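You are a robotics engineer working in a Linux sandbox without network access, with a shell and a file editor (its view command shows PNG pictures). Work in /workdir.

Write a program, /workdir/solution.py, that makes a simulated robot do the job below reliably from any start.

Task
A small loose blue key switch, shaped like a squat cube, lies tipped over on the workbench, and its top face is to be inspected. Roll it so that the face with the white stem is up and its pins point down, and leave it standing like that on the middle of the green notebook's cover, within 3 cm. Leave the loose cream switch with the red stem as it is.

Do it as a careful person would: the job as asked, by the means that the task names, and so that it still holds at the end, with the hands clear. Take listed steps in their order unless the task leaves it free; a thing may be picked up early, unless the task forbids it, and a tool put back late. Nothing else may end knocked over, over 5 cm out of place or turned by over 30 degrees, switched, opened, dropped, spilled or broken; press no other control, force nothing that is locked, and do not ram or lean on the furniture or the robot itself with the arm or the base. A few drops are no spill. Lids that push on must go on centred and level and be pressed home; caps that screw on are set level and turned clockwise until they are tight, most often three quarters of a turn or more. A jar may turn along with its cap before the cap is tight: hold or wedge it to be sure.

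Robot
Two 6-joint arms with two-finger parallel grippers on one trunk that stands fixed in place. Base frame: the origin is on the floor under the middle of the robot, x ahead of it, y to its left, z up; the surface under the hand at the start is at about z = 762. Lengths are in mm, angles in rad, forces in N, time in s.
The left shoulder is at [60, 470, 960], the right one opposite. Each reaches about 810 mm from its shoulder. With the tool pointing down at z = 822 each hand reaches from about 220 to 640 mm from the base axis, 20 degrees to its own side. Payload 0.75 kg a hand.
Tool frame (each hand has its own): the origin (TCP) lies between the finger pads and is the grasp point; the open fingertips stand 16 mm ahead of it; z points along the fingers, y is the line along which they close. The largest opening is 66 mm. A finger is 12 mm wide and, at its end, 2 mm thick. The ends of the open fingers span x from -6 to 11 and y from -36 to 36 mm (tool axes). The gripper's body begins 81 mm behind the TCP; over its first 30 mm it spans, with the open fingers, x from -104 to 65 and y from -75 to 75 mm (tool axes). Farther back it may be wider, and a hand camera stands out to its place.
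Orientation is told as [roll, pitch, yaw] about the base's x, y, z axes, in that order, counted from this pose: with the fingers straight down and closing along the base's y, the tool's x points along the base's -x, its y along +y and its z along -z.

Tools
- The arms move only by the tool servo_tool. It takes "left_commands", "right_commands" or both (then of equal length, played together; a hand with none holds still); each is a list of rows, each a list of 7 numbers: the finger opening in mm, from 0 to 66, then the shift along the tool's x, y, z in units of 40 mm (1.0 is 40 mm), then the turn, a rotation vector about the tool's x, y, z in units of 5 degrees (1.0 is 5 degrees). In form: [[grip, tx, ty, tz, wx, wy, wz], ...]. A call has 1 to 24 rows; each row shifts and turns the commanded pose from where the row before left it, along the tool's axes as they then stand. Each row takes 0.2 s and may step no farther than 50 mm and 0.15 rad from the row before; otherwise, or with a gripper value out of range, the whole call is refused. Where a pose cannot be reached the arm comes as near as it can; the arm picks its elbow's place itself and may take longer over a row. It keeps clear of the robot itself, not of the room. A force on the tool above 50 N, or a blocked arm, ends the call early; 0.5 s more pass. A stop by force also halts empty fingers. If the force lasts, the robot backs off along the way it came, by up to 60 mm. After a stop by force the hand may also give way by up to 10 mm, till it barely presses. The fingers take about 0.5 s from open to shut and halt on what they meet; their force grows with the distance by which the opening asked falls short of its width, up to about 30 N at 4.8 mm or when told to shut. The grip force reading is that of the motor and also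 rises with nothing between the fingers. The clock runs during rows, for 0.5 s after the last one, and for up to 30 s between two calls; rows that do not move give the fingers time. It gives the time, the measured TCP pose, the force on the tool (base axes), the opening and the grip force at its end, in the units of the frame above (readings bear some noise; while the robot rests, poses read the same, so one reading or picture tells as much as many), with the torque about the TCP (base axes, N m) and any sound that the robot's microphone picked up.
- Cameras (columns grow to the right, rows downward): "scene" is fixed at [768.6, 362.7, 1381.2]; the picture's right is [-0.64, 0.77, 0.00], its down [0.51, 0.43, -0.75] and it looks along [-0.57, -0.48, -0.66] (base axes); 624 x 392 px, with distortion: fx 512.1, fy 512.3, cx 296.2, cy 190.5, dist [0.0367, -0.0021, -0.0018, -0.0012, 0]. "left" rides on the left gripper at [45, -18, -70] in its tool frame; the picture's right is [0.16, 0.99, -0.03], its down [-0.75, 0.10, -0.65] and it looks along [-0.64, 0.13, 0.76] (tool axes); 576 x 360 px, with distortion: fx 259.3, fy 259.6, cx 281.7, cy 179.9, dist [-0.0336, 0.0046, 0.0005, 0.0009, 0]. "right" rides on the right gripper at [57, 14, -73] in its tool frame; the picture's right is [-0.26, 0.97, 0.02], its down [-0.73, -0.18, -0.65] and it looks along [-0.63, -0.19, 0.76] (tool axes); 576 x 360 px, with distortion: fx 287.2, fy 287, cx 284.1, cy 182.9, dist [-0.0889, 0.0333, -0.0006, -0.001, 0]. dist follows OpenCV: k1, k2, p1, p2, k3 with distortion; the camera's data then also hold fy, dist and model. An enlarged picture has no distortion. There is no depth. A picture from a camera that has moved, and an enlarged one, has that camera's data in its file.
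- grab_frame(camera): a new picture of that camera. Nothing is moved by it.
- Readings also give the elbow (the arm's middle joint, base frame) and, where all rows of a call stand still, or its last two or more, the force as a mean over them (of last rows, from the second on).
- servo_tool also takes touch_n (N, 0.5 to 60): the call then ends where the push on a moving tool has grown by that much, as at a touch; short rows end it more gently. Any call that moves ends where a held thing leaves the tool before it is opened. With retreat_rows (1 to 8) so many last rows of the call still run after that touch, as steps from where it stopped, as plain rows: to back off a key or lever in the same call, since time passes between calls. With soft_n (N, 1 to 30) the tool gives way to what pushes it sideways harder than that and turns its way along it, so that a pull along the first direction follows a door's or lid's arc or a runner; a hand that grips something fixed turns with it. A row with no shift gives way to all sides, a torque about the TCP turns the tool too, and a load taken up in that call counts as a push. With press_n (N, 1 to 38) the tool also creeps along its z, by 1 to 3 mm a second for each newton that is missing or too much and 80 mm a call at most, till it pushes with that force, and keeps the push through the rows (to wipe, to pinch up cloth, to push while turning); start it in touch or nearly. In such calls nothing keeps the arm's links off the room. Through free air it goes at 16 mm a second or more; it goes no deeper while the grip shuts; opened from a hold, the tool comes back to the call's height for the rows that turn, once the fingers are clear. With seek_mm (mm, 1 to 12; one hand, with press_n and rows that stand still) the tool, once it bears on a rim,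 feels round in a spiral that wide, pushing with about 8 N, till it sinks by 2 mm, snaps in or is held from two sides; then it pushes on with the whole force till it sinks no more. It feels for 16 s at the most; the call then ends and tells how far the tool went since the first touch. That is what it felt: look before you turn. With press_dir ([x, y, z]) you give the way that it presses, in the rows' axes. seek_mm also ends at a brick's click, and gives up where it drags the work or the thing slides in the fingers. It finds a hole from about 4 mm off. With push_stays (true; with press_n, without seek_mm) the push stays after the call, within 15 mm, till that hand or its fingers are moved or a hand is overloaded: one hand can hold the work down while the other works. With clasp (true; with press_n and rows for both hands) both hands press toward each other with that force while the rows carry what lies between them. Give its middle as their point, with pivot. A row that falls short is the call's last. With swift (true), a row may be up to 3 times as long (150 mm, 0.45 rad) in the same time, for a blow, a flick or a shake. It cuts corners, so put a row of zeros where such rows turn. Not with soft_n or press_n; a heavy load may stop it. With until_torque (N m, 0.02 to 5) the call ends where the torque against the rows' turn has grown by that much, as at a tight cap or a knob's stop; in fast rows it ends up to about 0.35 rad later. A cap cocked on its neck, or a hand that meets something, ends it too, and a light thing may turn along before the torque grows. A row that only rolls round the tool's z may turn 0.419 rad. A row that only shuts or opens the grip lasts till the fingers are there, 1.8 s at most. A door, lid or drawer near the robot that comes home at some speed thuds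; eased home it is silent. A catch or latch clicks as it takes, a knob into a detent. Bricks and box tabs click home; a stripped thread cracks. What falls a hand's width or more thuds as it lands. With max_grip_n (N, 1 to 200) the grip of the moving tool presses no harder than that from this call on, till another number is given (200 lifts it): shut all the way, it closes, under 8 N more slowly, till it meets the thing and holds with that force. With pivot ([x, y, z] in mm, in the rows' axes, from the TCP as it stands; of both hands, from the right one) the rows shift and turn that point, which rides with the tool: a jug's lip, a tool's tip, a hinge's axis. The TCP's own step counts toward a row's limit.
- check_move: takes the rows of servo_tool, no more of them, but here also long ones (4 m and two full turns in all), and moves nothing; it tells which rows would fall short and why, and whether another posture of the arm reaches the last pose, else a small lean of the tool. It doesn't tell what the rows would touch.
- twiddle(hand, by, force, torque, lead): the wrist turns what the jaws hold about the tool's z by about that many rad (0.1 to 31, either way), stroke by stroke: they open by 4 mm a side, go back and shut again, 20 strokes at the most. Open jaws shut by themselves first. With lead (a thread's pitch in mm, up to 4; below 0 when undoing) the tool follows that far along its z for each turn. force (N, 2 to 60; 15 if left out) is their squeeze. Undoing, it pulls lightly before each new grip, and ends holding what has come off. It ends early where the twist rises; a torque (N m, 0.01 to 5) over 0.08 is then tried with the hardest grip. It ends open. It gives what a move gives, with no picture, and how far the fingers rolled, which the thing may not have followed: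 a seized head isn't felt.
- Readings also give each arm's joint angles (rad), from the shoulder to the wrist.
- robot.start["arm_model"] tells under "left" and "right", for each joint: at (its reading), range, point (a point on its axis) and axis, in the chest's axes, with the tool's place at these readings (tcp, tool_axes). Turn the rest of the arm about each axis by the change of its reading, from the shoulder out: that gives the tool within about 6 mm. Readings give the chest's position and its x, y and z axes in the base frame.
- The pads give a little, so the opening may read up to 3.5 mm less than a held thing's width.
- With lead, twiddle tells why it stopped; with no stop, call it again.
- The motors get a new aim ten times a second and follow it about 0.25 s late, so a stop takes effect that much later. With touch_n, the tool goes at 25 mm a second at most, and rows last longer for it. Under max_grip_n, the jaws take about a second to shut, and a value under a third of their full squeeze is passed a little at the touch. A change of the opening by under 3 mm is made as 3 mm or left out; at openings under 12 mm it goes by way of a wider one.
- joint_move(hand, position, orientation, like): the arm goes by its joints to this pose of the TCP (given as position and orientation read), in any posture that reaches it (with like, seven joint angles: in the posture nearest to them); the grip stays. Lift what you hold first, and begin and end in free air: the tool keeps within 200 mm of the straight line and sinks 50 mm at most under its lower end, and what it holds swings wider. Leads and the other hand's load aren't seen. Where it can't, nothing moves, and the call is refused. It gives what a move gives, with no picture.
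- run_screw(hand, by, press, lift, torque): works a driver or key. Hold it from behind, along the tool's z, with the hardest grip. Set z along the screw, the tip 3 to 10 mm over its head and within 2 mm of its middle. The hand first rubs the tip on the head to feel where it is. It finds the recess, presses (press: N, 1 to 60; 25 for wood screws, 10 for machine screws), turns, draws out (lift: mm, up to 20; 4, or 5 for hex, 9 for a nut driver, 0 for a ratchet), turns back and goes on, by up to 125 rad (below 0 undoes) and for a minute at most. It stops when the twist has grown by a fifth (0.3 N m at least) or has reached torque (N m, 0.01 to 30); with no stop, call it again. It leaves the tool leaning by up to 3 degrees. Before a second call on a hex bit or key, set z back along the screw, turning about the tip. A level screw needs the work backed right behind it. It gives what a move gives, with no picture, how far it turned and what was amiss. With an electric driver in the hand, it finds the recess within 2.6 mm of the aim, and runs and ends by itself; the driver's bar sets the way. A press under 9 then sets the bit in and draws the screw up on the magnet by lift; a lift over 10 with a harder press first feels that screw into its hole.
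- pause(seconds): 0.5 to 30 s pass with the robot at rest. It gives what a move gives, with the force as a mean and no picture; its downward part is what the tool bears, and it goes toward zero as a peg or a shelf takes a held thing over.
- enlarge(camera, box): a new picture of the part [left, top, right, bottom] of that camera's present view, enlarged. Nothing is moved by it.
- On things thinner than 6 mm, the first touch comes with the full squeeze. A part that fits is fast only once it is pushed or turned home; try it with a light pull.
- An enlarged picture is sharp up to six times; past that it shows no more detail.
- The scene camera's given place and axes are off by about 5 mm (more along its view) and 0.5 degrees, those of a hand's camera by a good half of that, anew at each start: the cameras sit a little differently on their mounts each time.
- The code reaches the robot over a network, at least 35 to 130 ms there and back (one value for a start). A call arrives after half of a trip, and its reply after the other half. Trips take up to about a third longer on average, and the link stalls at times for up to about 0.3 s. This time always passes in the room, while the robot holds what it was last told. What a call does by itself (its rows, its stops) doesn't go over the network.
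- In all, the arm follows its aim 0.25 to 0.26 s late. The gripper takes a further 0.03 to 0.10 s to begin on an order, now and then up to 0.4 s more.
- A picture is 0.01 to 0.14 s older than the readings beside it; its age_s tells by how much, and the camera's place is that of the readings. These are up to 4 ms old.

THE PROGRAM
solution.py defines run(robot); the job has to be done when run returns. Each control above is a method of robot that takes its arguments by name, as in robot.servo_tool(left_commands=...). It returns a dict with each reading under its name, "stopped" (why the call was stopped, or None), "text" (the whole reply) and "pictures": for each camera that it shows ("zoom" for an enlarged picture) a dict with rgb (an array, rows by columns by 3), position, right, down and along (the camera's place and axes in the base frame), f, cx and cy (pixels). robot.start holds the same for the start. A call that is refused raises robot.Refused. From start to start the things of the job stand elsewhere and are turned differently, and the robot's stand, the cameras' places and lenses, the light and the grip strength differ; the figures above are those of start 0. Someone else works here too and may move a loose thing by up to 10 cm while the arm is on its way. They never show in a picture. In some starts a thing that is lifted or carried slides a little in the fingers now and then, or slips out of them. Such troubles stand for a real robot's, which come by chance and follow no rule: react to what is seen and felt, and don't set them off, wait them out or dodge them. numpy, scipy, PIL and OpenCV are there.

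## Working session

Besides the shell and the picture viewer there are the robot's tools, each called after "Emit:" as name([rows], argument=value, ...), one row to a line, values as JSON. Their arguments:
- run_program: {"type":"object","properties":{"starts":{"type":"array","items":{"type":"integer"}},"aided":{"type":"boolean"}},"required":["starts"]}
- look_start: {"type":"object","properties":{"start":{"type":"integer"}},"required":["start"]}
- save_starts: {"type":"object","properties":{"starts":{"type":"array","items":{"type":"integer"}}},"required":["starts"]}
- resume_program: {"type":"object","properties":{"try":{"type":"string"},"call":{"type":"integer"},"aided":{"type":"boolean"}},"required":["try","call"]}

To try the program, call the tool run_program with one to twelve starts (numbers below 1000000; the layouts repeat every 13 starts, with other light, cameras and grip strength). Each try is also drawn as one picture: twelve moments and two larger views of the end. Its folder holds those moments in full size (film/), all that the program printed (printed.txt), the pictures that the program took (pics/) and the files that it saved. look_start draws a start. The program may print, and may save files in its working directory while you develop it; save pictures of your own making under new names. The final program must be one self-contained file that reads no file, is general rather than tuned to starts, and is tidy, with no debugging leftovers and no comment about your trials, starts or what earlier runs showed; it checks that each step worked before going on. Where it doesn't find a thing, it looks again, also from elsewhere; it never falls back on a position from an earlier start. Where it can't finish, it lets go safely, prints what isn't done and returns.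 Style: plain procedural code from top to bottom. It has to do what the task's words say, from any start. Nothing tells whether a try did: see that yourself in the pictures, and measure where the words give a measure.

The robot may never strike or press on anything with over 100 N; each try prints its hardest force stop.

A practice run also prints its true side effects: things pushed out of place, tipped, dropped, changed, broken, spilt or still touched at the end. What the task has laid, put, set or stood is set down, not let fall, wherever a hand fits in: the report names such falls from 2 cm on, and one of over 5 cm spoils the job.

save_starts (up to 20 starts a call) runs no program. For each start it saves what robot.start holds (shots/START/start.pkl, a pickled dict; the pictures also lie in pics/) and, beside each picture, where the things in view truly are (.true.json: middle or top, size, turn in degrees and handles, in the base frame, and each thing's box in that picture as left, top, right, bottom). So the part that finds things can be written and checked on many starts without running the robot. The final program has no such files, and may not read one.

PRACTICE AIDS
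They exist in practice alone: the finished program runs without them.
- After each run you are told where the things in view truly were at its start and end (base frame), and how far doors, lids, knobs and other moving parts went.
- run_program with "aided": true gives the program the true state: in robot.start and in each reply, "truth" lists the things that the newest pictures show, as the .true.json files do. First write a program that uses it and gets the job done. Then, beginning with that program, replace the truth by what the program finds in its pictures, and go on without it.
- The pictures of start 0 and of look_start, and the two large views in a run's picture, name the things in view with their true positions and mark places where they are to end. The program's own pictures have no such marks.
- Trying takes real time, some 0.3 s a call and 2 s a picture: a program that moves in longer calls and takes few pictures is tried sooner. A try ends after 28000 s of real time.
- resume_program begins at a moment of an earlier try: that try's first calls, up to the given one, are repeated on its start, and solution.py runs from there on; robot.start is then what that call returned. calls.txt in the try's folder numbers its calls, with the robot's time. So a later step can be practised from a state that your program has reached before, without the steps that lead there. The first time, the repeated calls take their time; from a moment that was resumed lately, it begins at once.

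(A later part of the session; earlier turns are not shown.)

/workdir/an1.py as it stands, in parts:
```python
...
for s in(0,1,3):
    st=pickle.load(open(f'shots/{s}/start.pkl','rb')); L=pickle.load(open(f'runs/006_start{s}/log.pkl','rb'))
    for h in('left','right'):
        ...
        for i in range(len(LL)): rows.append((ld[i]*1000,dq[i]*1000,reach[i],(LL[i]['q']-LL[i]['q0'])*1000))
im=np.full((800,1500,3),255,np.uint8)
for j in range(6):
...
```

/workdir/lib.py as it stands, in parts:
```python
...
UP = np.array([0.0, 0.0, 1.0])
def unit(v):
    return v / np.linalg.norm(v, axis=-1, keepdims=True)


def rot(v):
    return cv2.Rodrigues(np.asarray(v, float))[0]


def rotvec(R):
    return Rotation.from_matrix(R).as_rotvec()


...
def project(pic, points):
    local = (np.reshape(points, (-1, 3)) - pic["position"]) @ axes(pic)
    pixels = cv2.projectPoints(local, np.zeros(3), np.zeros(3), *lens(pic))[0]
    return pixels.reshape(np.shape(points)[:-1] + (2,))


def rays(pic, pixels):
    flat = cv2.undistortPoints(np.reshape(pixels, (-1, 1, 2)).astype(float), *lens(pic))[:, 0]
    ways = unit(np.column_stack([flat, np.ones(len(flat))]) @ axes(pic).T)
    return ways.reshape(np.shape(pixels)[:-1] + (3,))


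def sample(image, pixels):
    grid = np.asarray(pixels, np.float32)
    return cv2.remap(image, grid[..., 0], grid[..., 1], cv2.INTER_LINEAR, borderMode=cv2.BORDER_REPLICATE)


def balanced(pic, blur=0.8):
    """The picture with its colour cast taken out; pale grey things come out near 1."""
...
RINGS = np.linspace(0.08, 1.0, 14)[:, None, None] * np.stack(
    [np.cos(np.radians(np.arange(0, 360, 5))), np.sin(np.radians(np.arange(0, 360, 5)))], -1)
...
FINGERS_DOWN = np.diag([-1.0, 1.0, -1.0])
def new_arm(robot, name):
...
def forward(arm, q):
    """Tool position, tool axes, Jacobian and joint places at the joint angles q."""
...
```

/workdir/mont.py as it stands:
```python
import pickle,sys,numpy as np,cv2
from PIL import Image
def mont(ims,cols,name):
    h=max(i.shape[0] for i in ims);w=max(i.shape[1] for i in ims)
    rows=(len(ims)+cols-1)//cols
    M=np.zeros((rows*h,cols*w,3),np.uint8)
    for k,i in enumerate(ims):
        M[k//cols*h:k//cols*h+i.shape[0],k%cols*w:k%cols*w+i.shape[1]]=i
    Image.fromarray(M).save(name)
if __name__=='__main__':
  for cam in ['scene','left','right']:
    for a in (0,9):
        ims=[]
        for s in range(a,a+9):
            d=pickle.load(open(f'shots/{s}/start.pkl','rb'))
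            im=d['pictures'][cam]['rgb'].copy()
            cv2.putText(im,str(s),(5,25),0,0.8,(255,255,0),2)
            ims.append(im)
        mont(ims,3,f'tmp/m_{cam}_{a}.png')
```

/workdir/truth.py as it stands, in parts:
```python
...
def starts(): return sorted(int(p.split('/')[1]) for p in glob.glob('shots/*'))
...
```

View /workdir/tmp/a.png

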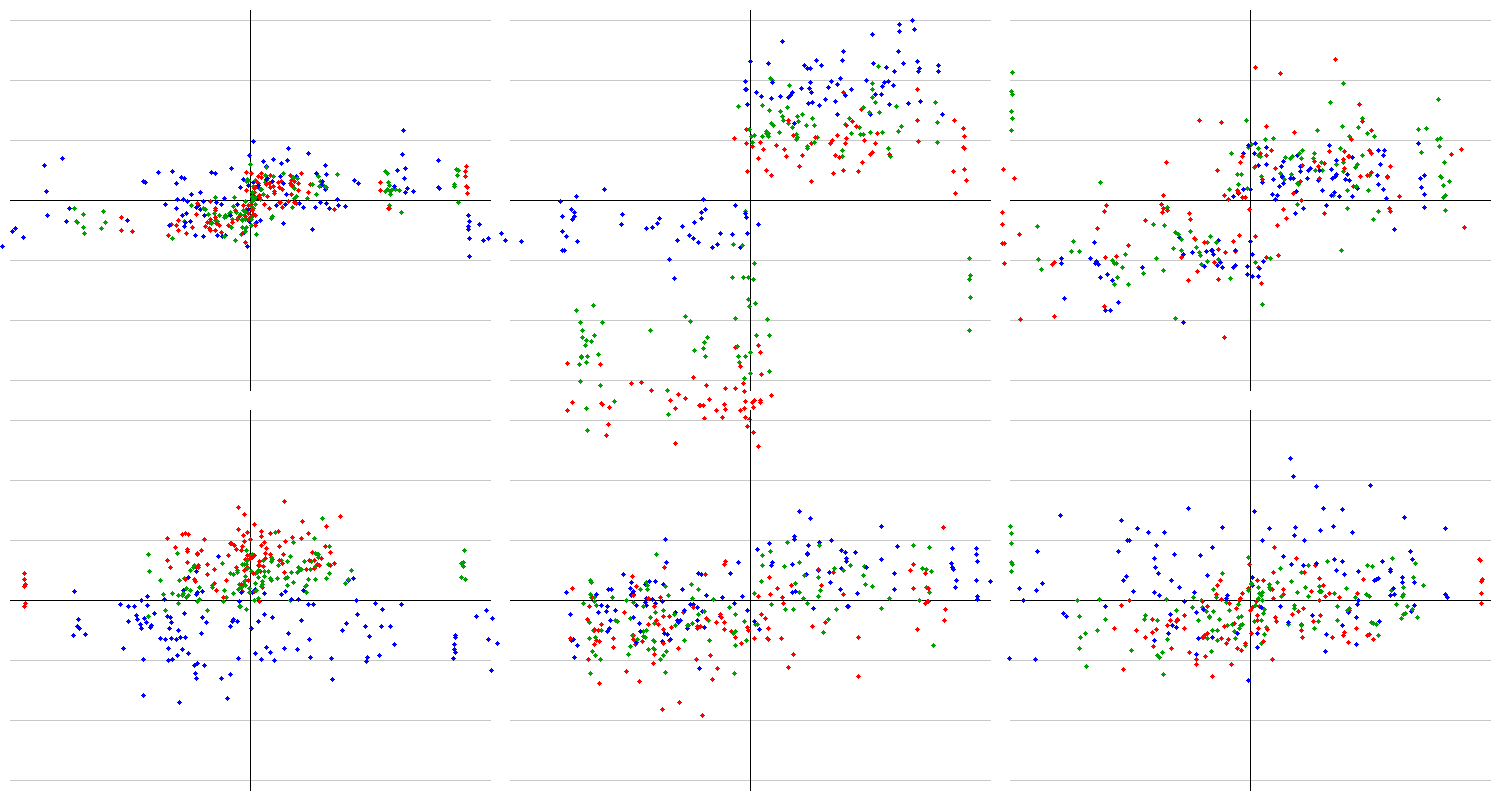

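```bash
cd /workdir; export OMP_NUM_THREADS=1; cat > an2.py <<'E'
import pickle,numpy as np,lib as V,types,cv2
np.set_printoptions(precision=1,suppress=True,linewidth=200)
rows=[]
for s in(0,1,3):
    st=pickle.load(open(f'shots/{s}/start.pkl','rb')); L=pickle.load(open(f'runs/006_start{s}/log.pkl','rb'))
    for h in('left','right'):
        arm=V.new_arm(types.SimpleNamespace(start=st),h); LL=[l for l in L if l['arm']==h]
        p0,R0=arm['home']; F=[V.forward(arm,l['aim']) for l in LL]
        w=V.rotvec(V.FINGERS_DOWN@R0.T); x=np.r_[np.cross(w,p0-arm['points'][1]),w]
        w2=(w@arm['axes'][1])*arm['axes'][1]; x=np.r_[np.cross(w2,p0-arm['points'][1]),w]
        way=np.array([l['way'] for l in LL]); lead0=np.array([l['aim']-l['now'] for l in LL]); dq=np.array([l['now']-l['q0'] for l in LL])
        ld=1000*(lead0+np.array([np.linalg.solve(f[2],np.r_[x[:3]+np.cross(x[3:],f[0]-p0),x[3:]]) for f in F]))
        reach=np.array([np.linalg.norm((f[3][4]-f[3][1])[:2]) for f in F])
        o=f'{s} {h} sag {w@arm["axes"][1]*1000:.0f} r0 {np.linalg.norm((arm["points"][4]-arm["points"][1])[:2]):.0f} '
        for j in range(6):
            o+=' |'
            for sg in(-1,1):
                k=(way[:,j]==sg)&(dq[:,j]*sg>.0025)
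                if j==1:
                    c=np.polyfit((reach[k]-500)/100,ld[k,j],1); o+=f' {c}~{np.std(ld[k,j]-np.polyval(c,(reach[k]-500)/100)):.1f}'
                else: o+=f' {ld[k,j].mean():.1f}~{ld[k,j].std():.1f}'
        print(o)
        for i in range(len(LL)): rows.append((ld[i],dq[i]*1000,reach[i],0))
print(np.unique((reach/20).round()*20))
src=open('an1.py').read(); exec(src[src.index('im=np.full'):])
E
python3 an2.py
```

```text
0 left sag -14 r0 414  | -3.5~3.1 2.0~2.7 | [ -8.8 -49.1]~4.5 [-2.6 -7.5]~4.4 | -1.5~7.1 11.3~7.3 | -0.1~3.0 2.6~3.4 | -4.6~7.2 1.6~7.6 | -3.3~5.6 2.6~5.2
0 right sag -17 r0 495  | -2.6~3.7 3.5~2.6 | [ -7.1 -43.8]~3.5 [-3.7 -6.1]~4.1 | -6.4~5.0 7.2~5.8 | -1.2~2.8 0.7~4.3 | -2.3~4.8 3.1~3.2 | 0.8~5.8 4.4~4.2
1 left sag -15 r0 473  | -4.2~2.2 1.8~3.1 | [ -8.8 -48.3]~2.2 [-3.3 -2.7]~3.4 | -7.9~7.7 7.1~4.9 | -4.1~3.1 0.7~2.5 | -3.8~4.3 5.3~6.2 | -1.9~3.9 2.7~4.2
1 right sag -11 r0 436  | -2.8~2.8 3.5~2.2 | [ -9.  -41.8]~3.0 [-2.4 -1.2]~2.7 | -4.3~5.4 7.7~3.6 | -4.7~5.1 1.8~3.3 | -6.5~3.6 3.6~5.2 | -1.7~4.5 5.3~5.2
3 left sag -14 r0 371  | -1.1~2.9 3.5~2.9 | [ -7.7 -45.3]~2.8 [-3.  -7.7]~2.0 | -8.1~3.5 7.3~4.4 | -0.8~2.7 4.4~2.9 | -3.9~4.5 4.3~3.7 | -1.6~4.2 5.3~6.0
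3 right sag -17 r0 504  | -2.8~2.5 1.4~2.8 | [ -9.4 -46.2]~2.9 [-2.3 -6.6]~2.0 | -7.0~4.4 7.4~4.4 | -7.2~5.6 -2.6~2.9 | -2.4~5.0 4.2~3.3 | -0.3~4.5 5.9~6.6
[200. 220. 240. 260. 440. 460. 480. 520. 540. 560.]
```

View /workdir/tmp/a.png

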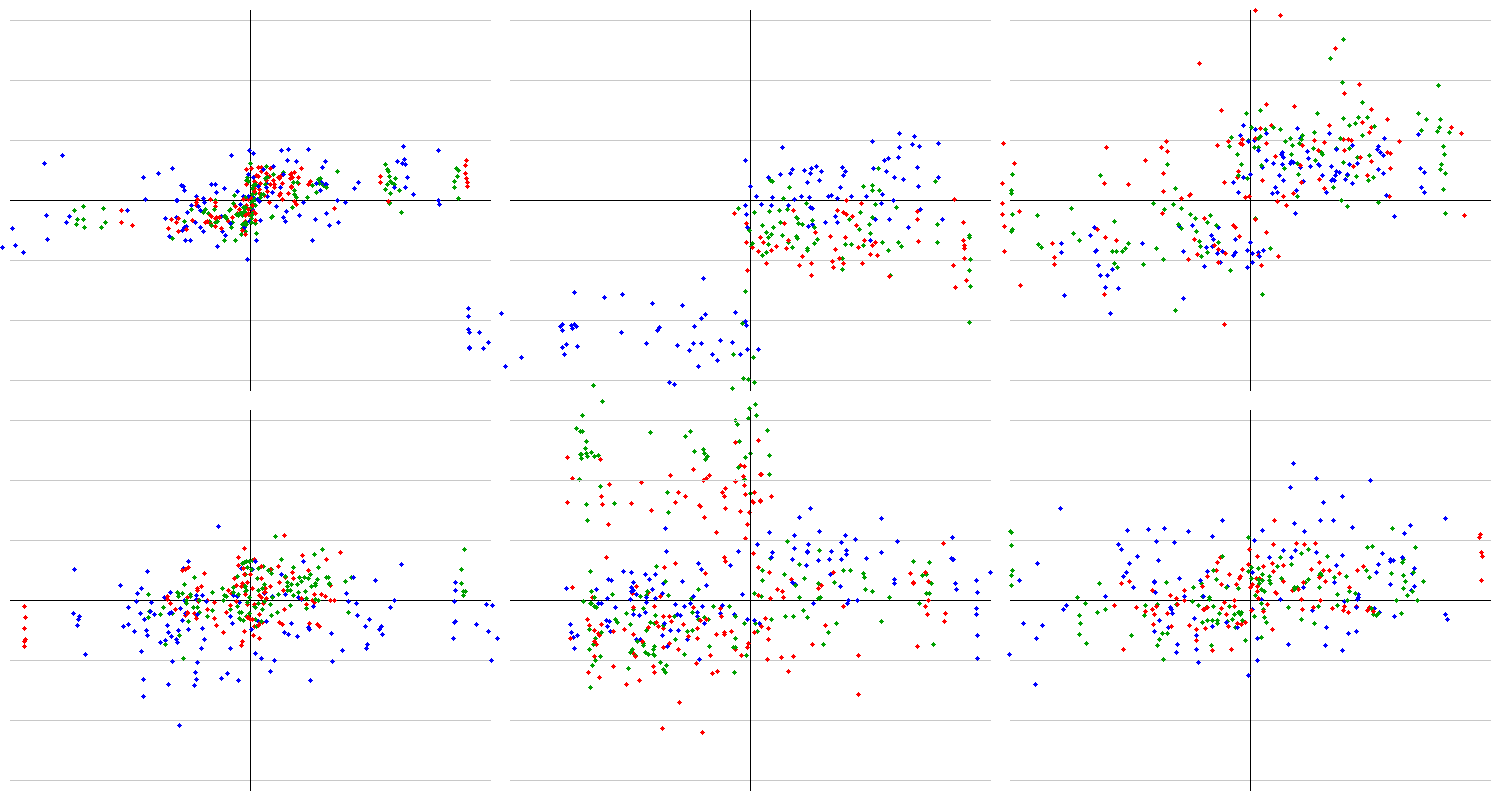

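```bash
cd /workdir; export OMP_NUM_THREADS=1; cat > find.py <<'E'

BENCH_Z = 762.0
COVER_HEIGHT = 13.0
COVER_HALF = np.array([77.5, 105.0])


def on_level(pic, pixels, z):
    ways = rays(pic, pixels)
    return pic["position"] + ways * (z - pic["position"][2]) / np.minimum(ways[..., 2:], -0.05)


def blue_spots(pic):
    """Places on the bench where something small and blue lies, the likeliest first."""
    rgb = balanced(pic, 1.2)
    tint = ((rgb[..., 2] - rgb[..., :2].max(2)) / (rgb[..., 2] + 0.3)).clip(-0.02, None)
    around = cv2.medianBlur((255 * (tint + 0.02).clip(0, 0.25) * 4).astype(np.uint8), 31) / 1020 - 0.02
    tint = tint - np.maximum(around, 0)
    ground = cv2.medianBlur((100 * rgb.max(2)).clip(0, 255).astype(np.uint8), 21) / 100
    count, labels, stats, centres = cv2.connectedComponentsWithStats(cv2.dilate((tint > 0.02).astype(np.uint8), np.ones((3, 3))))
    spots = []
    for n in range(1, count):
        place = on_level(pic, centres[n], BENCH_Z + 8)
        scale = np.linalg.norm(place - pic["position"]) / pic["f"]
        column, row = centres[n].astype(int)
        if 170 < place[0] < 740 and abs(place[1]) < 650 and ground[row, column] > 0.3:
            spots.append((place, tint[labels == n].clip(0).sum() * scale ** 2, (stats[n, 2:4].max() - 5) * scale))
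    ranked = []
    for place, amount, size in spots:
        crowd = sum(other for at, other, _ in spots if 14 < np.linalg.norm(at - place) < 45)
        if size < 34 and amount > 0.5:
            ranked.append((min(amount, 8) * amount / (amount + 4 * crowd), place))
    return sorted(ranked, key=lambda spot: -spot[0])


def find_cover(pic, z):
    """Middle and turn of the notebook's cover, which may be partly hidden; None if too little shows."""
    rgb = balanced(pic)
    green = (rgb[..., 1] > 1.16 * np.maximum(rgb[..., 0], rgb[..., 2]) + 0.02).astype(np.float32)
    bare = ((rgb.min(2) > 0.55) & (green == 0)).astype(np.float32)
    xs, ys = np.arange(100, 860, 2.0), np.arange(-800, 800, 2.0)
    grid = np.stack([*np.meshgrid(xs, ys), np.full((len(ys), len(xs)), z)], -1)
    pixels = project(pic, grid)
    inside = (unit(grid - pic["position"]) @ pic["along"] > 0.55) & (pixels > 0).all(2) & (pixels < np.array(green.shape[::-1]) - 1).all(2)
    green, bare = sample(green, pixels) * inside, sample(bare, pixels) * inside
    cells = cv2.morphologyEx((green > 0.5).astype(np.uint8), cv2.MORPH_OPEN, np.ones((3, 3)))
    if cells.sum() < 1000:
        return None
    votes, best = (green - bare).astype(np.float32), []
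    offsets = np.stack(np.meshgrid(*[np.arange(-132, 133, 2.0)] * 2), -1)
    for turn in np.radians(np.arange(0, 180, 3)):
        shape = (np.abs(offsets @ rot(UP * turn)[:2, :2]) < COVER_HALF).all(2).astype(np.float32)
        best.append(cv2.filter2D(votes, -1, shape / shape.sum(), borderType=cv2.BORDER_CONSTANT))
    best = np.array(best)
    turns, rows, columns = np.nonzero(best > best.max() - 0.006)
    places = grid[rows, columns]
    return places.mean(0), np.radians(3 * best.max((1, 2)).argmax()), best.max(), np.ptp(places, axis=0).max()
E
cat > t2.py <<'E'
import pickle,time,numpy as np,lib as V,truth
np.set_printoptions(precision=1,suppress=True,linewidth=200)
for s in truth.starts():
    d=pickle.load(open(f'shots/{s}/start.pkl','rb')); sw,st,nb,cr=truth.get(s); o=f'{s} t{sw["tilt"]}'
    for c in('scene','left','right'):
        sp=V.blue_spots(d['pictures'][c]); k=[i for i,x in enumerate(sp) if np.linalg.norm((x[1]-sw['centre'])[:2])<(28 if c=='scene' else 45)]
        o+=f" | {c[0]}{'*' if c in sw['boxes'] else ' '} {k[0] if k else '-'}/{len(sp)} {sp[k[0]][0] if k else 0:.1f} o{max([x[0] for i,x in enumerate(sp) if i not in k]+[0]):.1f}"
    t=time.time(); r=V.find_cover(d['pictures']['scene'],nb['foot_top_z'][1])
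    print(o,'| nb',(r[0]-nb['centre'])[:2],round((np.degrees(r[1])-nb['yaw']+90)%180-90),round(float(r[2]),2),r[3])
print(time.time()-t)
E
cat vis.py arm.py find.py > lib.py; python3 t2.py
```

```text
0 t27 | s* 1/9 8.0 o8.0 | l* 0/9 8.0 o8.0 | r  -/2 0.0 o2.3 | nb [8.5 0. ] 1 0.89 4.0
1 t27 | s* -/5 0.0 o6.2 | l* 5/14 3.7 o8.0 | r  -/7 0.0 o8.0 | nb [ 11.3 -16.3] 1 0.89 2.0
2 t27 | s* 1/2 8.0 o8.0 | l* 0/5 8.0 o8.0 | r* 0/4 8.0 o8.0 | nb [ 8.9 18.2] 1 0.87 4.0
3 t27 | s* 0/12 8.0 o8.0 | l* 0/4 8.0 o7.2 | r* 2/7 5.5 o8.0 | nb [0.2 9.5] 1 0.93 4.0
4 t27 | s* 1/6 8.0 o8.0 | l* 0/4 8.0 o4.7 | r* 2/3 7.3 o8.0 | nb [-4.  -3.3] 2 0.9 2.0
5 t27 | s* 0/14 8.0 o8.0 | l  -/6 0.0 o8.0 | r  -/6 0.0 o8.0 | nb [-4.  5.] 1 0.88 2.0
6 t27 | s* 2/9 8.0 o8.0 | l  -/6 0.0 o8.0 | r* -/1 0.0 o0.8 | nb [5. 1.] -1 0.93 0.0
7 t27 | s* 2/10 8.0 o8.0 | l  -/0 0.0 o0.0 | r  -/6 0.0 o8.0 | nb [-11.3   3.3] 0 0.87 4.0
8 t27 | s* 1/6 8.0 o8.0 | l* 0/8 8.0 o4.1 | r* 0/5 8.0 o8.0 | nb [ 1. -1.] 1 0.92 2.0
9 t27 | s* 0/1 8.0 o0.0 | l* 0/3 8.0 o2.3 | r  -/5 0.0 o8.0 | nb [-8.7 -3.3] 2 0.94 4.0
10 t27 | s* 0/8 8.0 o4.9 | l* -/8 0.0 o5.1 | r  -/9 0.0 o8.0 | nb [-6.9  8.9] 1 0.91 2.0
11 t3 | s* 0/1 8.0 o0.0 | l* 0/6 8.0 o8.0 | r* 2/5 4.8 o8.0 | nb [12.7 13.3] 0 0.92 2.0
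12 t27 | s* 2/11 8.0 o8.0 | l* 0/9 8.0 o8.0 | r  -/5 0.0 o8.0 | nb [0.4 1. ] 2 0.79 4.0
13 t27 | s* 0/4 8.0 o2.5 | l* 0/11 8.0 o8.0 | r  -/2 0.0 o5.9 | nb [4.3 2.7] 1 0.92 2.0
14 t27 | s* 1/6 8.0 o8.0 | l  5/7 1.8 o8.0 | r* -/8 0.0 o6.5 | nb [3. 2.] 1 0.9 2.0
15 t3 | s* 0/2 8.0 o8.0 | l* 0/3 8.0 o8.0 | r* 0/3 8.0 o5.4 | nb [ 5. -9.] 1 0.92 2.0
16 t27 | s* 3/8 8.0 o8.0 | l* 0/5 8.0 o5.7 | r  -/8 0.0 o8.0 | nb [-4.8  5.6] 1 0.83 4.0
17 t27 | s* 0/6 8.0 o3.5 | l* 2/4 5.0 o8.0 | r  -/3 0.0 o8.0 | nb [ 0.1 -0.9] 2 0.93 2.0
18 t3 | s* 0/14 8.0 o8.0 | l* 0/10 8.0 o8.0 | r  -/13 0.0 o8.0 | nb [ 1. -5.] 1 0.91 0.0
19 t3 | s* 0/3 8.0 o8.0 | l* 0/9 8.0 o8.0 | r  -/2 0.0 o2.0 | nb [2. 0.] -1 0.93 2.0
20 t27 | s* 0/3 8.0 o7.2 | l* 0/3 8.0 o6.4 | r  -/7 0.0 o8.0 | nb [-2.1  8.1] 0 0.9 2.0
21 t27 | s* 0/7 8.0 o6.6 | l* 0/5 8.0 o7.1 | r* 4/6 4.8 o8.0 | nb [-8. -3.] 1 0.94 8.0
22 t3 | s* 0/3 8.0 o7.0 | l* 0/6 8.0 o5.6 | r  -/5 0.0 o8.0 | nb [ 6.2 -0.6] -1 0.91 2.0
23 t27 | s* 1/2 8.0 o8.0 | l* 0/8 8.0 o7.7 | r  -/13 0.0 o8.0 | nb [ 0.7 -1.3] 1 0.92 6.0
24 t3 | s* 0/4 8.0 o4.5 | l* 0/3 8.0 o8.0 | r* 0/3 8.0 o8.0 | nb [16.4 -1.2] 0 0.88 4.0
25 t27 | s* 0/4 8.0 o8.0 | l  -/8 0.0 o8.0 | r  -/3 0.0 o3.9 | nb [-1.3 11.3] -1 0.9 4.0
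26 t3 | s* 1/6 8.0 o8.0 | l* 0/8 8.0 o8.0 | r  -/8 0.0 o7.1 | nb [12.1  4.6] 1 0.93 6.0
27 t27 | s* 0/7 8.0 o5.7 | l  3/6 2.9 o8.0 | r  -/6 0.0 o5.0 | nb [11.  8.] 1 0.91 2.0
28 t27 | s* 0/14 8.0 o8.0 | l* 0/2 8.0 o0.6 | r  -/2 0.0 o8.0 | nb [ -5.5 -11.5] 1 0.89 2.0
29 t27 | s* 0/9 8.0 o8.0 | l  -/2 0.0 o6.7 | r* -/14 0.0 o8.0 | nb [ 4. -2.] 1 0.91 4.0
30 t27 | s* 0/8 8.0 o8.0 | l  -/0 0.0 o0.0 | r* 0/3 8.0 o8.0 | nb [3. 4.] 2 0.89 0.0
31 t27 | s* 0/4 8.0 o3.2 | l* 0/6 8.0 o8.0 | r  -/8 0.0 o8.0 | nb [0.3 2.3] 1 0.95 2.0
32 t27 | s* 0/4 8.0 o3.1 | l  -/4 0.0 o6.9 | r* -/3 0.0 o1.6 | nb [  4. -10.] -1 0.92 2.0
33 t27 | s* 0/3 8.0 o6.3 | l* 0/4 8.0 o2.1 | r* -/4 0.0 o8.0 | nb [9.5 6.5] 0 0.9 4.0
34 t27 | s* 1/13 8.0 o8.0 | l* 0/5 8.0 o2.9 | r  -/8 0.0 o8.0 | nb [-18.2  -5.5] 1 0.94 8.0
35 t27 | s* 3/12 8.0 o8.0 | l* 0/5 8.0 o8.0 | r* -/2 0.0 o4.0 | nb [-9.  -2.5] 2 0.87 4.0
36 t27 | s* 4/13 8.0 o8.0 | l* 0/7 8.0 o8.0 | r  -/3 0.0 o8.0 | nb [-11.  -5.] -2 0.91 2.0
37 t3 | s* 0/2 8.0 o1.2 | l* 0/4 8.0 o8.0 | r* -/2 0.0 o8.0 | nb [17. 12.] 0 0.85 2.0
38 t27 | s* 0/4 8.0 o8.0 | l* 0/5 8.0 o8.0 | r  -/7 0.0 o8.0 | nb [ 9.1 20.7] -1 0.9 4.0
39 t27 | s* 1/4 8.0 o8.0 | l* 0/9 8.0 o8.0 | r* 0/3 8.0 o7.2 | nb [5.8 6.4] 1 0.91 4.0
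40 t3 | s* 0/15 8.0 o6.1 | l* 0/7 8.0 o8.0 | r  -/9 0.0 o8.0 | nb [-2.7 -0.3] 1 0.93 2.0
41 t27 | s* 3/12 8.0 o8.0 | l* 0/7 8.0 o8.0 | r  -/3 0.0 o8.0 | nb [-9. -1.] 1 0.87 2.0
42 t27 | s* 1/6 8.0 o8.0 | l* 0/5 8.0 o4.8 | r* 0/8 8.0 o8.0 | nb [9.1 5.1] 1 0.78 6.0
43 t27 | s* 0/9 8.0 o8.0 | l* 1/4 5.4 o7.8 | r  -/5 0.0 o8.0 | nb [ 2. -3.] 2 0.9 2.0
44 t3 | s* 2/10 8.0 o8.0 | l* 0/11 8.0 o8.0 | r  -/9 0.0 o8.0 | nb [-4.  3.] 1 0.89 2.0
45 t27 | s* -/8 0.0 o8.0 | l  -/1 0.0 o3.9 | r* -/2 0.0 o1.9 | nb [ 10. -16.] -1 0.92 2.0
46 t27 | s* 1/2 8.0 o8.0 | l  -/0 0.0 o0.0 | r* 0/7 8.0 o8.0 | nb [7.2 3.8] 0 0.88 4.0
47 t27 | s* 0/6 8.0 o4.4 | l* 0/4 8.0 o6.8 | r* 0/15 8.0 o8.0 | nb [-6. -2.] 1 0.92 4.0
48 t27 | s* 0/3 8.0 o1.3 | l* 0/7 8.0 o4.3 | r  -/14 0.0 o8.0 | nb [ 3.4 -1.8] 2 0.92 2.0
49 t27 | s* 0/1 8.0 o0.0 | l* 0/4 8.0 o1.1 | r  -/6 0.0 o5.9 | nb [ 4.2 -0.9] 1 0.93 4.0
50 t27 | s* 0/1 8.0 o0.0 | l* 0/4 8.0 o3.6 | r  -/1 0.0 o0.6 | nb [-2.5 16. ] 0 0.91 4.0
51 t27 | s* 5/10 8.0 o8.0 | l  -/5 0.0 o8.0 | r  -/6 0.0 o8.0 | nb [-0.9 22.1] 2 0.9 2.0
52 t27 | s* 1/15 8.0 o8.0 | l* 0/9 8.0 o8.0 | r* 0/4 8.0 o7.6 | nb [  5.  -12.9] 1 0.88 4.0
53 t3 | s* 1/9 8.0 o8.0 | l* 0/6 8.0 o8.0 | r* 0/6 8.0 o8.0 | nb [-5.  1.] 1 0.9 2.0
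54 t27 | s* 0/6 8.0 o8.0 | l* 0/6 8.0 o1.8 | r  -/4 0.0 o8.0 | nb [-0.7 -4.7] 1 0.89 2.0
55 t3 | s* 1/7 8.0 o8.0 | l* 0/5 8.0 o7.1 | r* 0/9 8.0 o8.0 | nb [-2.  -0.8] 1 0.92 4.0
56 t3 | s* 0/7 8.0 o8.0 | l* 0/2 8.0 o2.7 | r  -/3 0.0 o8.0 | nb [15.7  7. ] 2 0.91 2.0
57 t27 | s* 0/1 8.0 o0.0 | l* 0/7 8.0 o8.0 | r  -/7 0.0 o8.0 | nb [-2.5  1. ] 1 0.94 4.0
58 t27 | s* 0/8 8.0 o8.0 | l  -/1 0.0 o8.0 | r* 0/5 8.0 o8.0 | nb [  1. -13.] -1 0.94 4.0
59 t3 | s* 0/5 8.0 o5.0 | l* 0/9 8.0 o8.0 | r* 3/8 0.4 o5.8 | nb [-10.  -5.] 0 0.96 4.0
1060 t27 | s* 0/6 8.0 o5.0 | l* 0/3 8.0 o3.6 | r  -/5 0.0 o8.0 | nb [2. 6.] 0 0.91 2.0
1061 t27 | s* 0/14 8.0 o8.0 | l* 0/10 8.0 o6.8 | r* 0/7 8.0 o8.0 | nb [6.5 7.5] 1 0.91 2.0
1062 t3 | s* 0/1 8.0 o0.0 | l* 0/8 8.0 o8.0 | r* 0/4 8.0 o8.0 | nb [ 9.8 -0.2] -1 0.89 2.0
1063 t3 | s* 1/2 8.0 o8.0 | l* 0/18 8.0 o8.0 | r  -/13 0.0 o8.0 | nb [-9.  -1.2] 1 0.93 6.0
1064 t27 | s* 0/3 8.0 o2.9 | l* 0/3 8.0 o5.0 | r  -/2 0.0 o5.7 | nb [ 4. -8.] 0 0.93 0.0
1065 t3 | s* 0/15 8.0 o8.0 | l* -/7 0.0 o8.0 | r  -/8 0.0 o8.0 | nb [-4.  0.] 2 0.92 6.0
1066 t27 | s* 0/11 7.7 o6.2 | l* 0/5 8.0 o8.0 | r* 0/5 8.0 o8.0 | nb [-6. -2.] 1 0.91 2.0
1067 t27 | s* 3/14 7.8 o8.0 | l* 2/9 3.7 o7.3 | r  -/5 0.0 o6.3 | nb [-10.9  -9.9] 1 0.85 2.0
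1068 t27 | s* 0/5 8.0 o6.4 | l* 0/4 8.0 o5.9 | r  -/3 0.0 o8.0 | nb [-1.  0.] 1 0.92 8.0
1069 t27 | s* 0/9 8.0 o8.0 | l* 0/6 8.0 o8.0 | r* 0/8 8.0 o8.0 | nb [ 9.5 -1. ] 1 0.93 4.0
1070 t27 | s* 2/8 8.0 o8.0 | l* 0/4 8.0 o8.0 | r  -/2 0.0 o8.0 | nb [ 5.7 -7.3] 2 0.92 2.0
1071 t27 | s* 0/1 8.0 o0.0 | l* 0/7 8.0 o8.0 | r  -/6 0.0 o8.0 | nb [ 14. -14.] 1 0.93 2.0
1072 t27 | s* 0/8 8.0 o8.0 | l  -/4 0.0 o8.0 | r  -/3 0.0 o8.0 | nb [0. 1.] -1 0.92 2.0
50073 t27 | s* 0/4 8.0 o8.0 | l* 0/7 8.0 o8.0 | r  -/8 0.0 o8.0 | nb [-6.  6.] 1 0.94 4.0
50074 t27 | s* 0/8 8.0 o3.5 | l* 0/4 8.0 o8.0 | r  -/1 0.0 o8.0 | nb [-1.  3.] 0 0.94 6.0
50075 t27 | s* 0/4 8.0 o8.0 | l* 0/10 8.0 o8.0 | r  -/6 0.0 o8.0 | nb [6. 1.] -1 0.92 0.0
50076 t3 | s* 1/12 6.8 o8.0 | l  -/6 0.0 o3.2 | r* 0/5 8.0 o8.0 | nb [16.5 -6.5] 1 0.91 2.0
50077 t27 | s* 4/14 8.0 o8.0 | l* 1/8 7.8 o8.0 | r* 0/6 4.4 o4.1 | nb [6. 2.] 1 0.86 2.0
50078 t27 | s* 0/4 8.0 o1.8 | l  -/4 0.0 o8.0 | r* 0/6 8.0 o6.6 | nb [  1. -12.] -2 0.93 4.0
50079 t27 | s* 0/1 8.0 o0.0 | l* 0/5 8.0 o8.0 | r  -/12 0.0 o8.0 | nb [ 2.4 -0.8] 1 0.94 4.0
1.0103816986083984
```

```bash
cd /workdir; export OMP_NUM_THREADS=1; python3 - <<'E'
s=open('find.py').read()
a=s.index('def blue_spots'); b=s.index('def find_cover')
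s=s[:a]+'''def blue_spots(pic):
    """Places on the bench where something small and blue lies by itself, the likeliest first."""
    rgb = balanced(pic, 1.2)
    tint = (rgb[..., 2] - rgb[..., :2].max(2)) / (rgb[..., 2] + 0.5)
    around = cv2.medianBlur((1000 * tint).clip(0, 255).astype(np.uint8), 31) / 1000
    tint = (tint - around - 0.015).clip(0).astype(np.float32)
    smooth = cv2.GaussianBlur(tint, (0, 0), 2.5)
    peaks = np.argwhere((smooth == cv2.dilate(smooth, np.ones((11, 11)))) & (smooth > 0.003))[:, ::-1]
    spots = []
    for pixel in peaks:
        place = on_level(pic, pixel, BENCH_Z + 8)
        if not (170 < place[0] < 740 and abs(place[1]) < 650):
            continue
        pixels_per_mm = pic["f"] / ((place - pic["position"]) @ pic["along"])
        disc, ring = pixel + 9 * pixels_per_mm * RINGS, pixel + 27 * pixels_per_mm * RINGS[8:]
        blue, neighbour = sample(tint, disc).mean(), sample(smooth, ring).max()
        open_ground = (sample(rgb.max(2), ring) > 0.35).mean()
        merit = min(blue, 0.03) * blue / (blue + 4 * neighbour + 1e-9) * min(1, open_ground / 0.9) ** 2
        if merit > 0.0008:
            spots.append((merit, place))
    return sorted(spots, key=lambda spot: -spot[0])


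'''+s[b:]
open('find.py','w').write(s)
E
cat vis.py arm.py find.py > lib.py; cat > t2.py <<'E'
import pickle,time,numpy as np,lib as V,truth,cv2
from mont import mont
ims=[];out={c:[] for c in('scene','left','right')}
for s in truth.starts():
    d=pickle.load(open(f'shots/{s}/start.pkl','rb')); sw,st,nb,cr=truth.get(s)
    for c in out:
        pic=d['pictures'][c]
        sp=V.blue_spots(pic); k=[i for i,x in enumerate(sp) if np.linalg.norm((x[1]-sw['centre'])[:2])<(36 if c=='scene' else 45)]
        if c in sw['boxes']:
            out[c].append(f"{k[0] if k else '-'}/{len(sp)}")
            if not k or k[0]>0:
                b=sw['boxes'][c]
                for u,t in [(((b[0]+b[2])/2,(b[1]+b[3])/2),f'{s}{c[0]} T {1000*sp[k[0]][0] if k else 0:.1f}')]+[(V.project(pic,x[1]),f'F {1000*x[0]:.1f}') for x in sp[:1]]:
                    im=cv2.resize(cv2.getRectSubPix(pic['rgb'],(60,60),(float(u[0]),float(u[1]))),None,fx=2,fy=2); cv2.putText(im,t,(2,12),0,.4,(255,0,0)); ims.append(im)
for c in out: print(c,' '.join(out[c]))
mont(ims,14,'tmp/a.png')
E
python3 t2.py
```

```text
scene 0/5 11/12 1/2 0/15 0/10 0/14 0/8 0/6 0/2 0/1 0/1 0/3 0/5 0/1 0/7 0/2 0/13 0/14 0/14 0/3 4/8 0/8 0/2 1/2 0/10 0/5 0/3 0/6 0/5 0/15 0/11 0/9 0/1 2/3 0/13 0/7 5/9 0/2 0/4 0/2 0/16 0/11 0/7 0/15 0/6 1/7 0/13 0/14 0/2 0/1 0/2 0/15 0/5 0/7 0/14 0/18 0/12 0/1 0/10 0/17 2/4 0/11 0/1 0/2 0/3 0/8 0/8 5/9 0/2 0/13 0/12 0/1 0/11 0/9 0/3 0/4 0/7 1/6 0/1 0/1
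left 0/16 1/8 13/18 1/3 0/15 0/11 0/13 -/7 0/4 0/5 0/17 0/15 0/7 12/13 4/10 0/9 0/14 0/12 0/13 0/8 0/6 0/17 12/14 0/6 0/13 0/13 0/14 5/7 1/3 4/10 0/18 0/11 0/18 2/6 13/15 7/12 0/14 0/13 0/12 0/6 0/14 0/8 12/15 5/6 0/12 6/10 0/16 0/13 0/13 0/13 11/15 0/2 -/8 0/16 0/9 13/15 0/5 12/14 0/8 0/12 0/6 0/11 0/11 0/6
right 0/5 8/10 0/3 -/0 0/3 2/3 -/3 0/1 0/6 1/5 15/22 0/3 0/1 -/3 -/1 0/4 0/3 9/11 0/2 0/4 0/5 0/2 0/6 0/13 0/2 -/2 0/5 0/3 2/6 8/9 0/4 1/3 0/4
```

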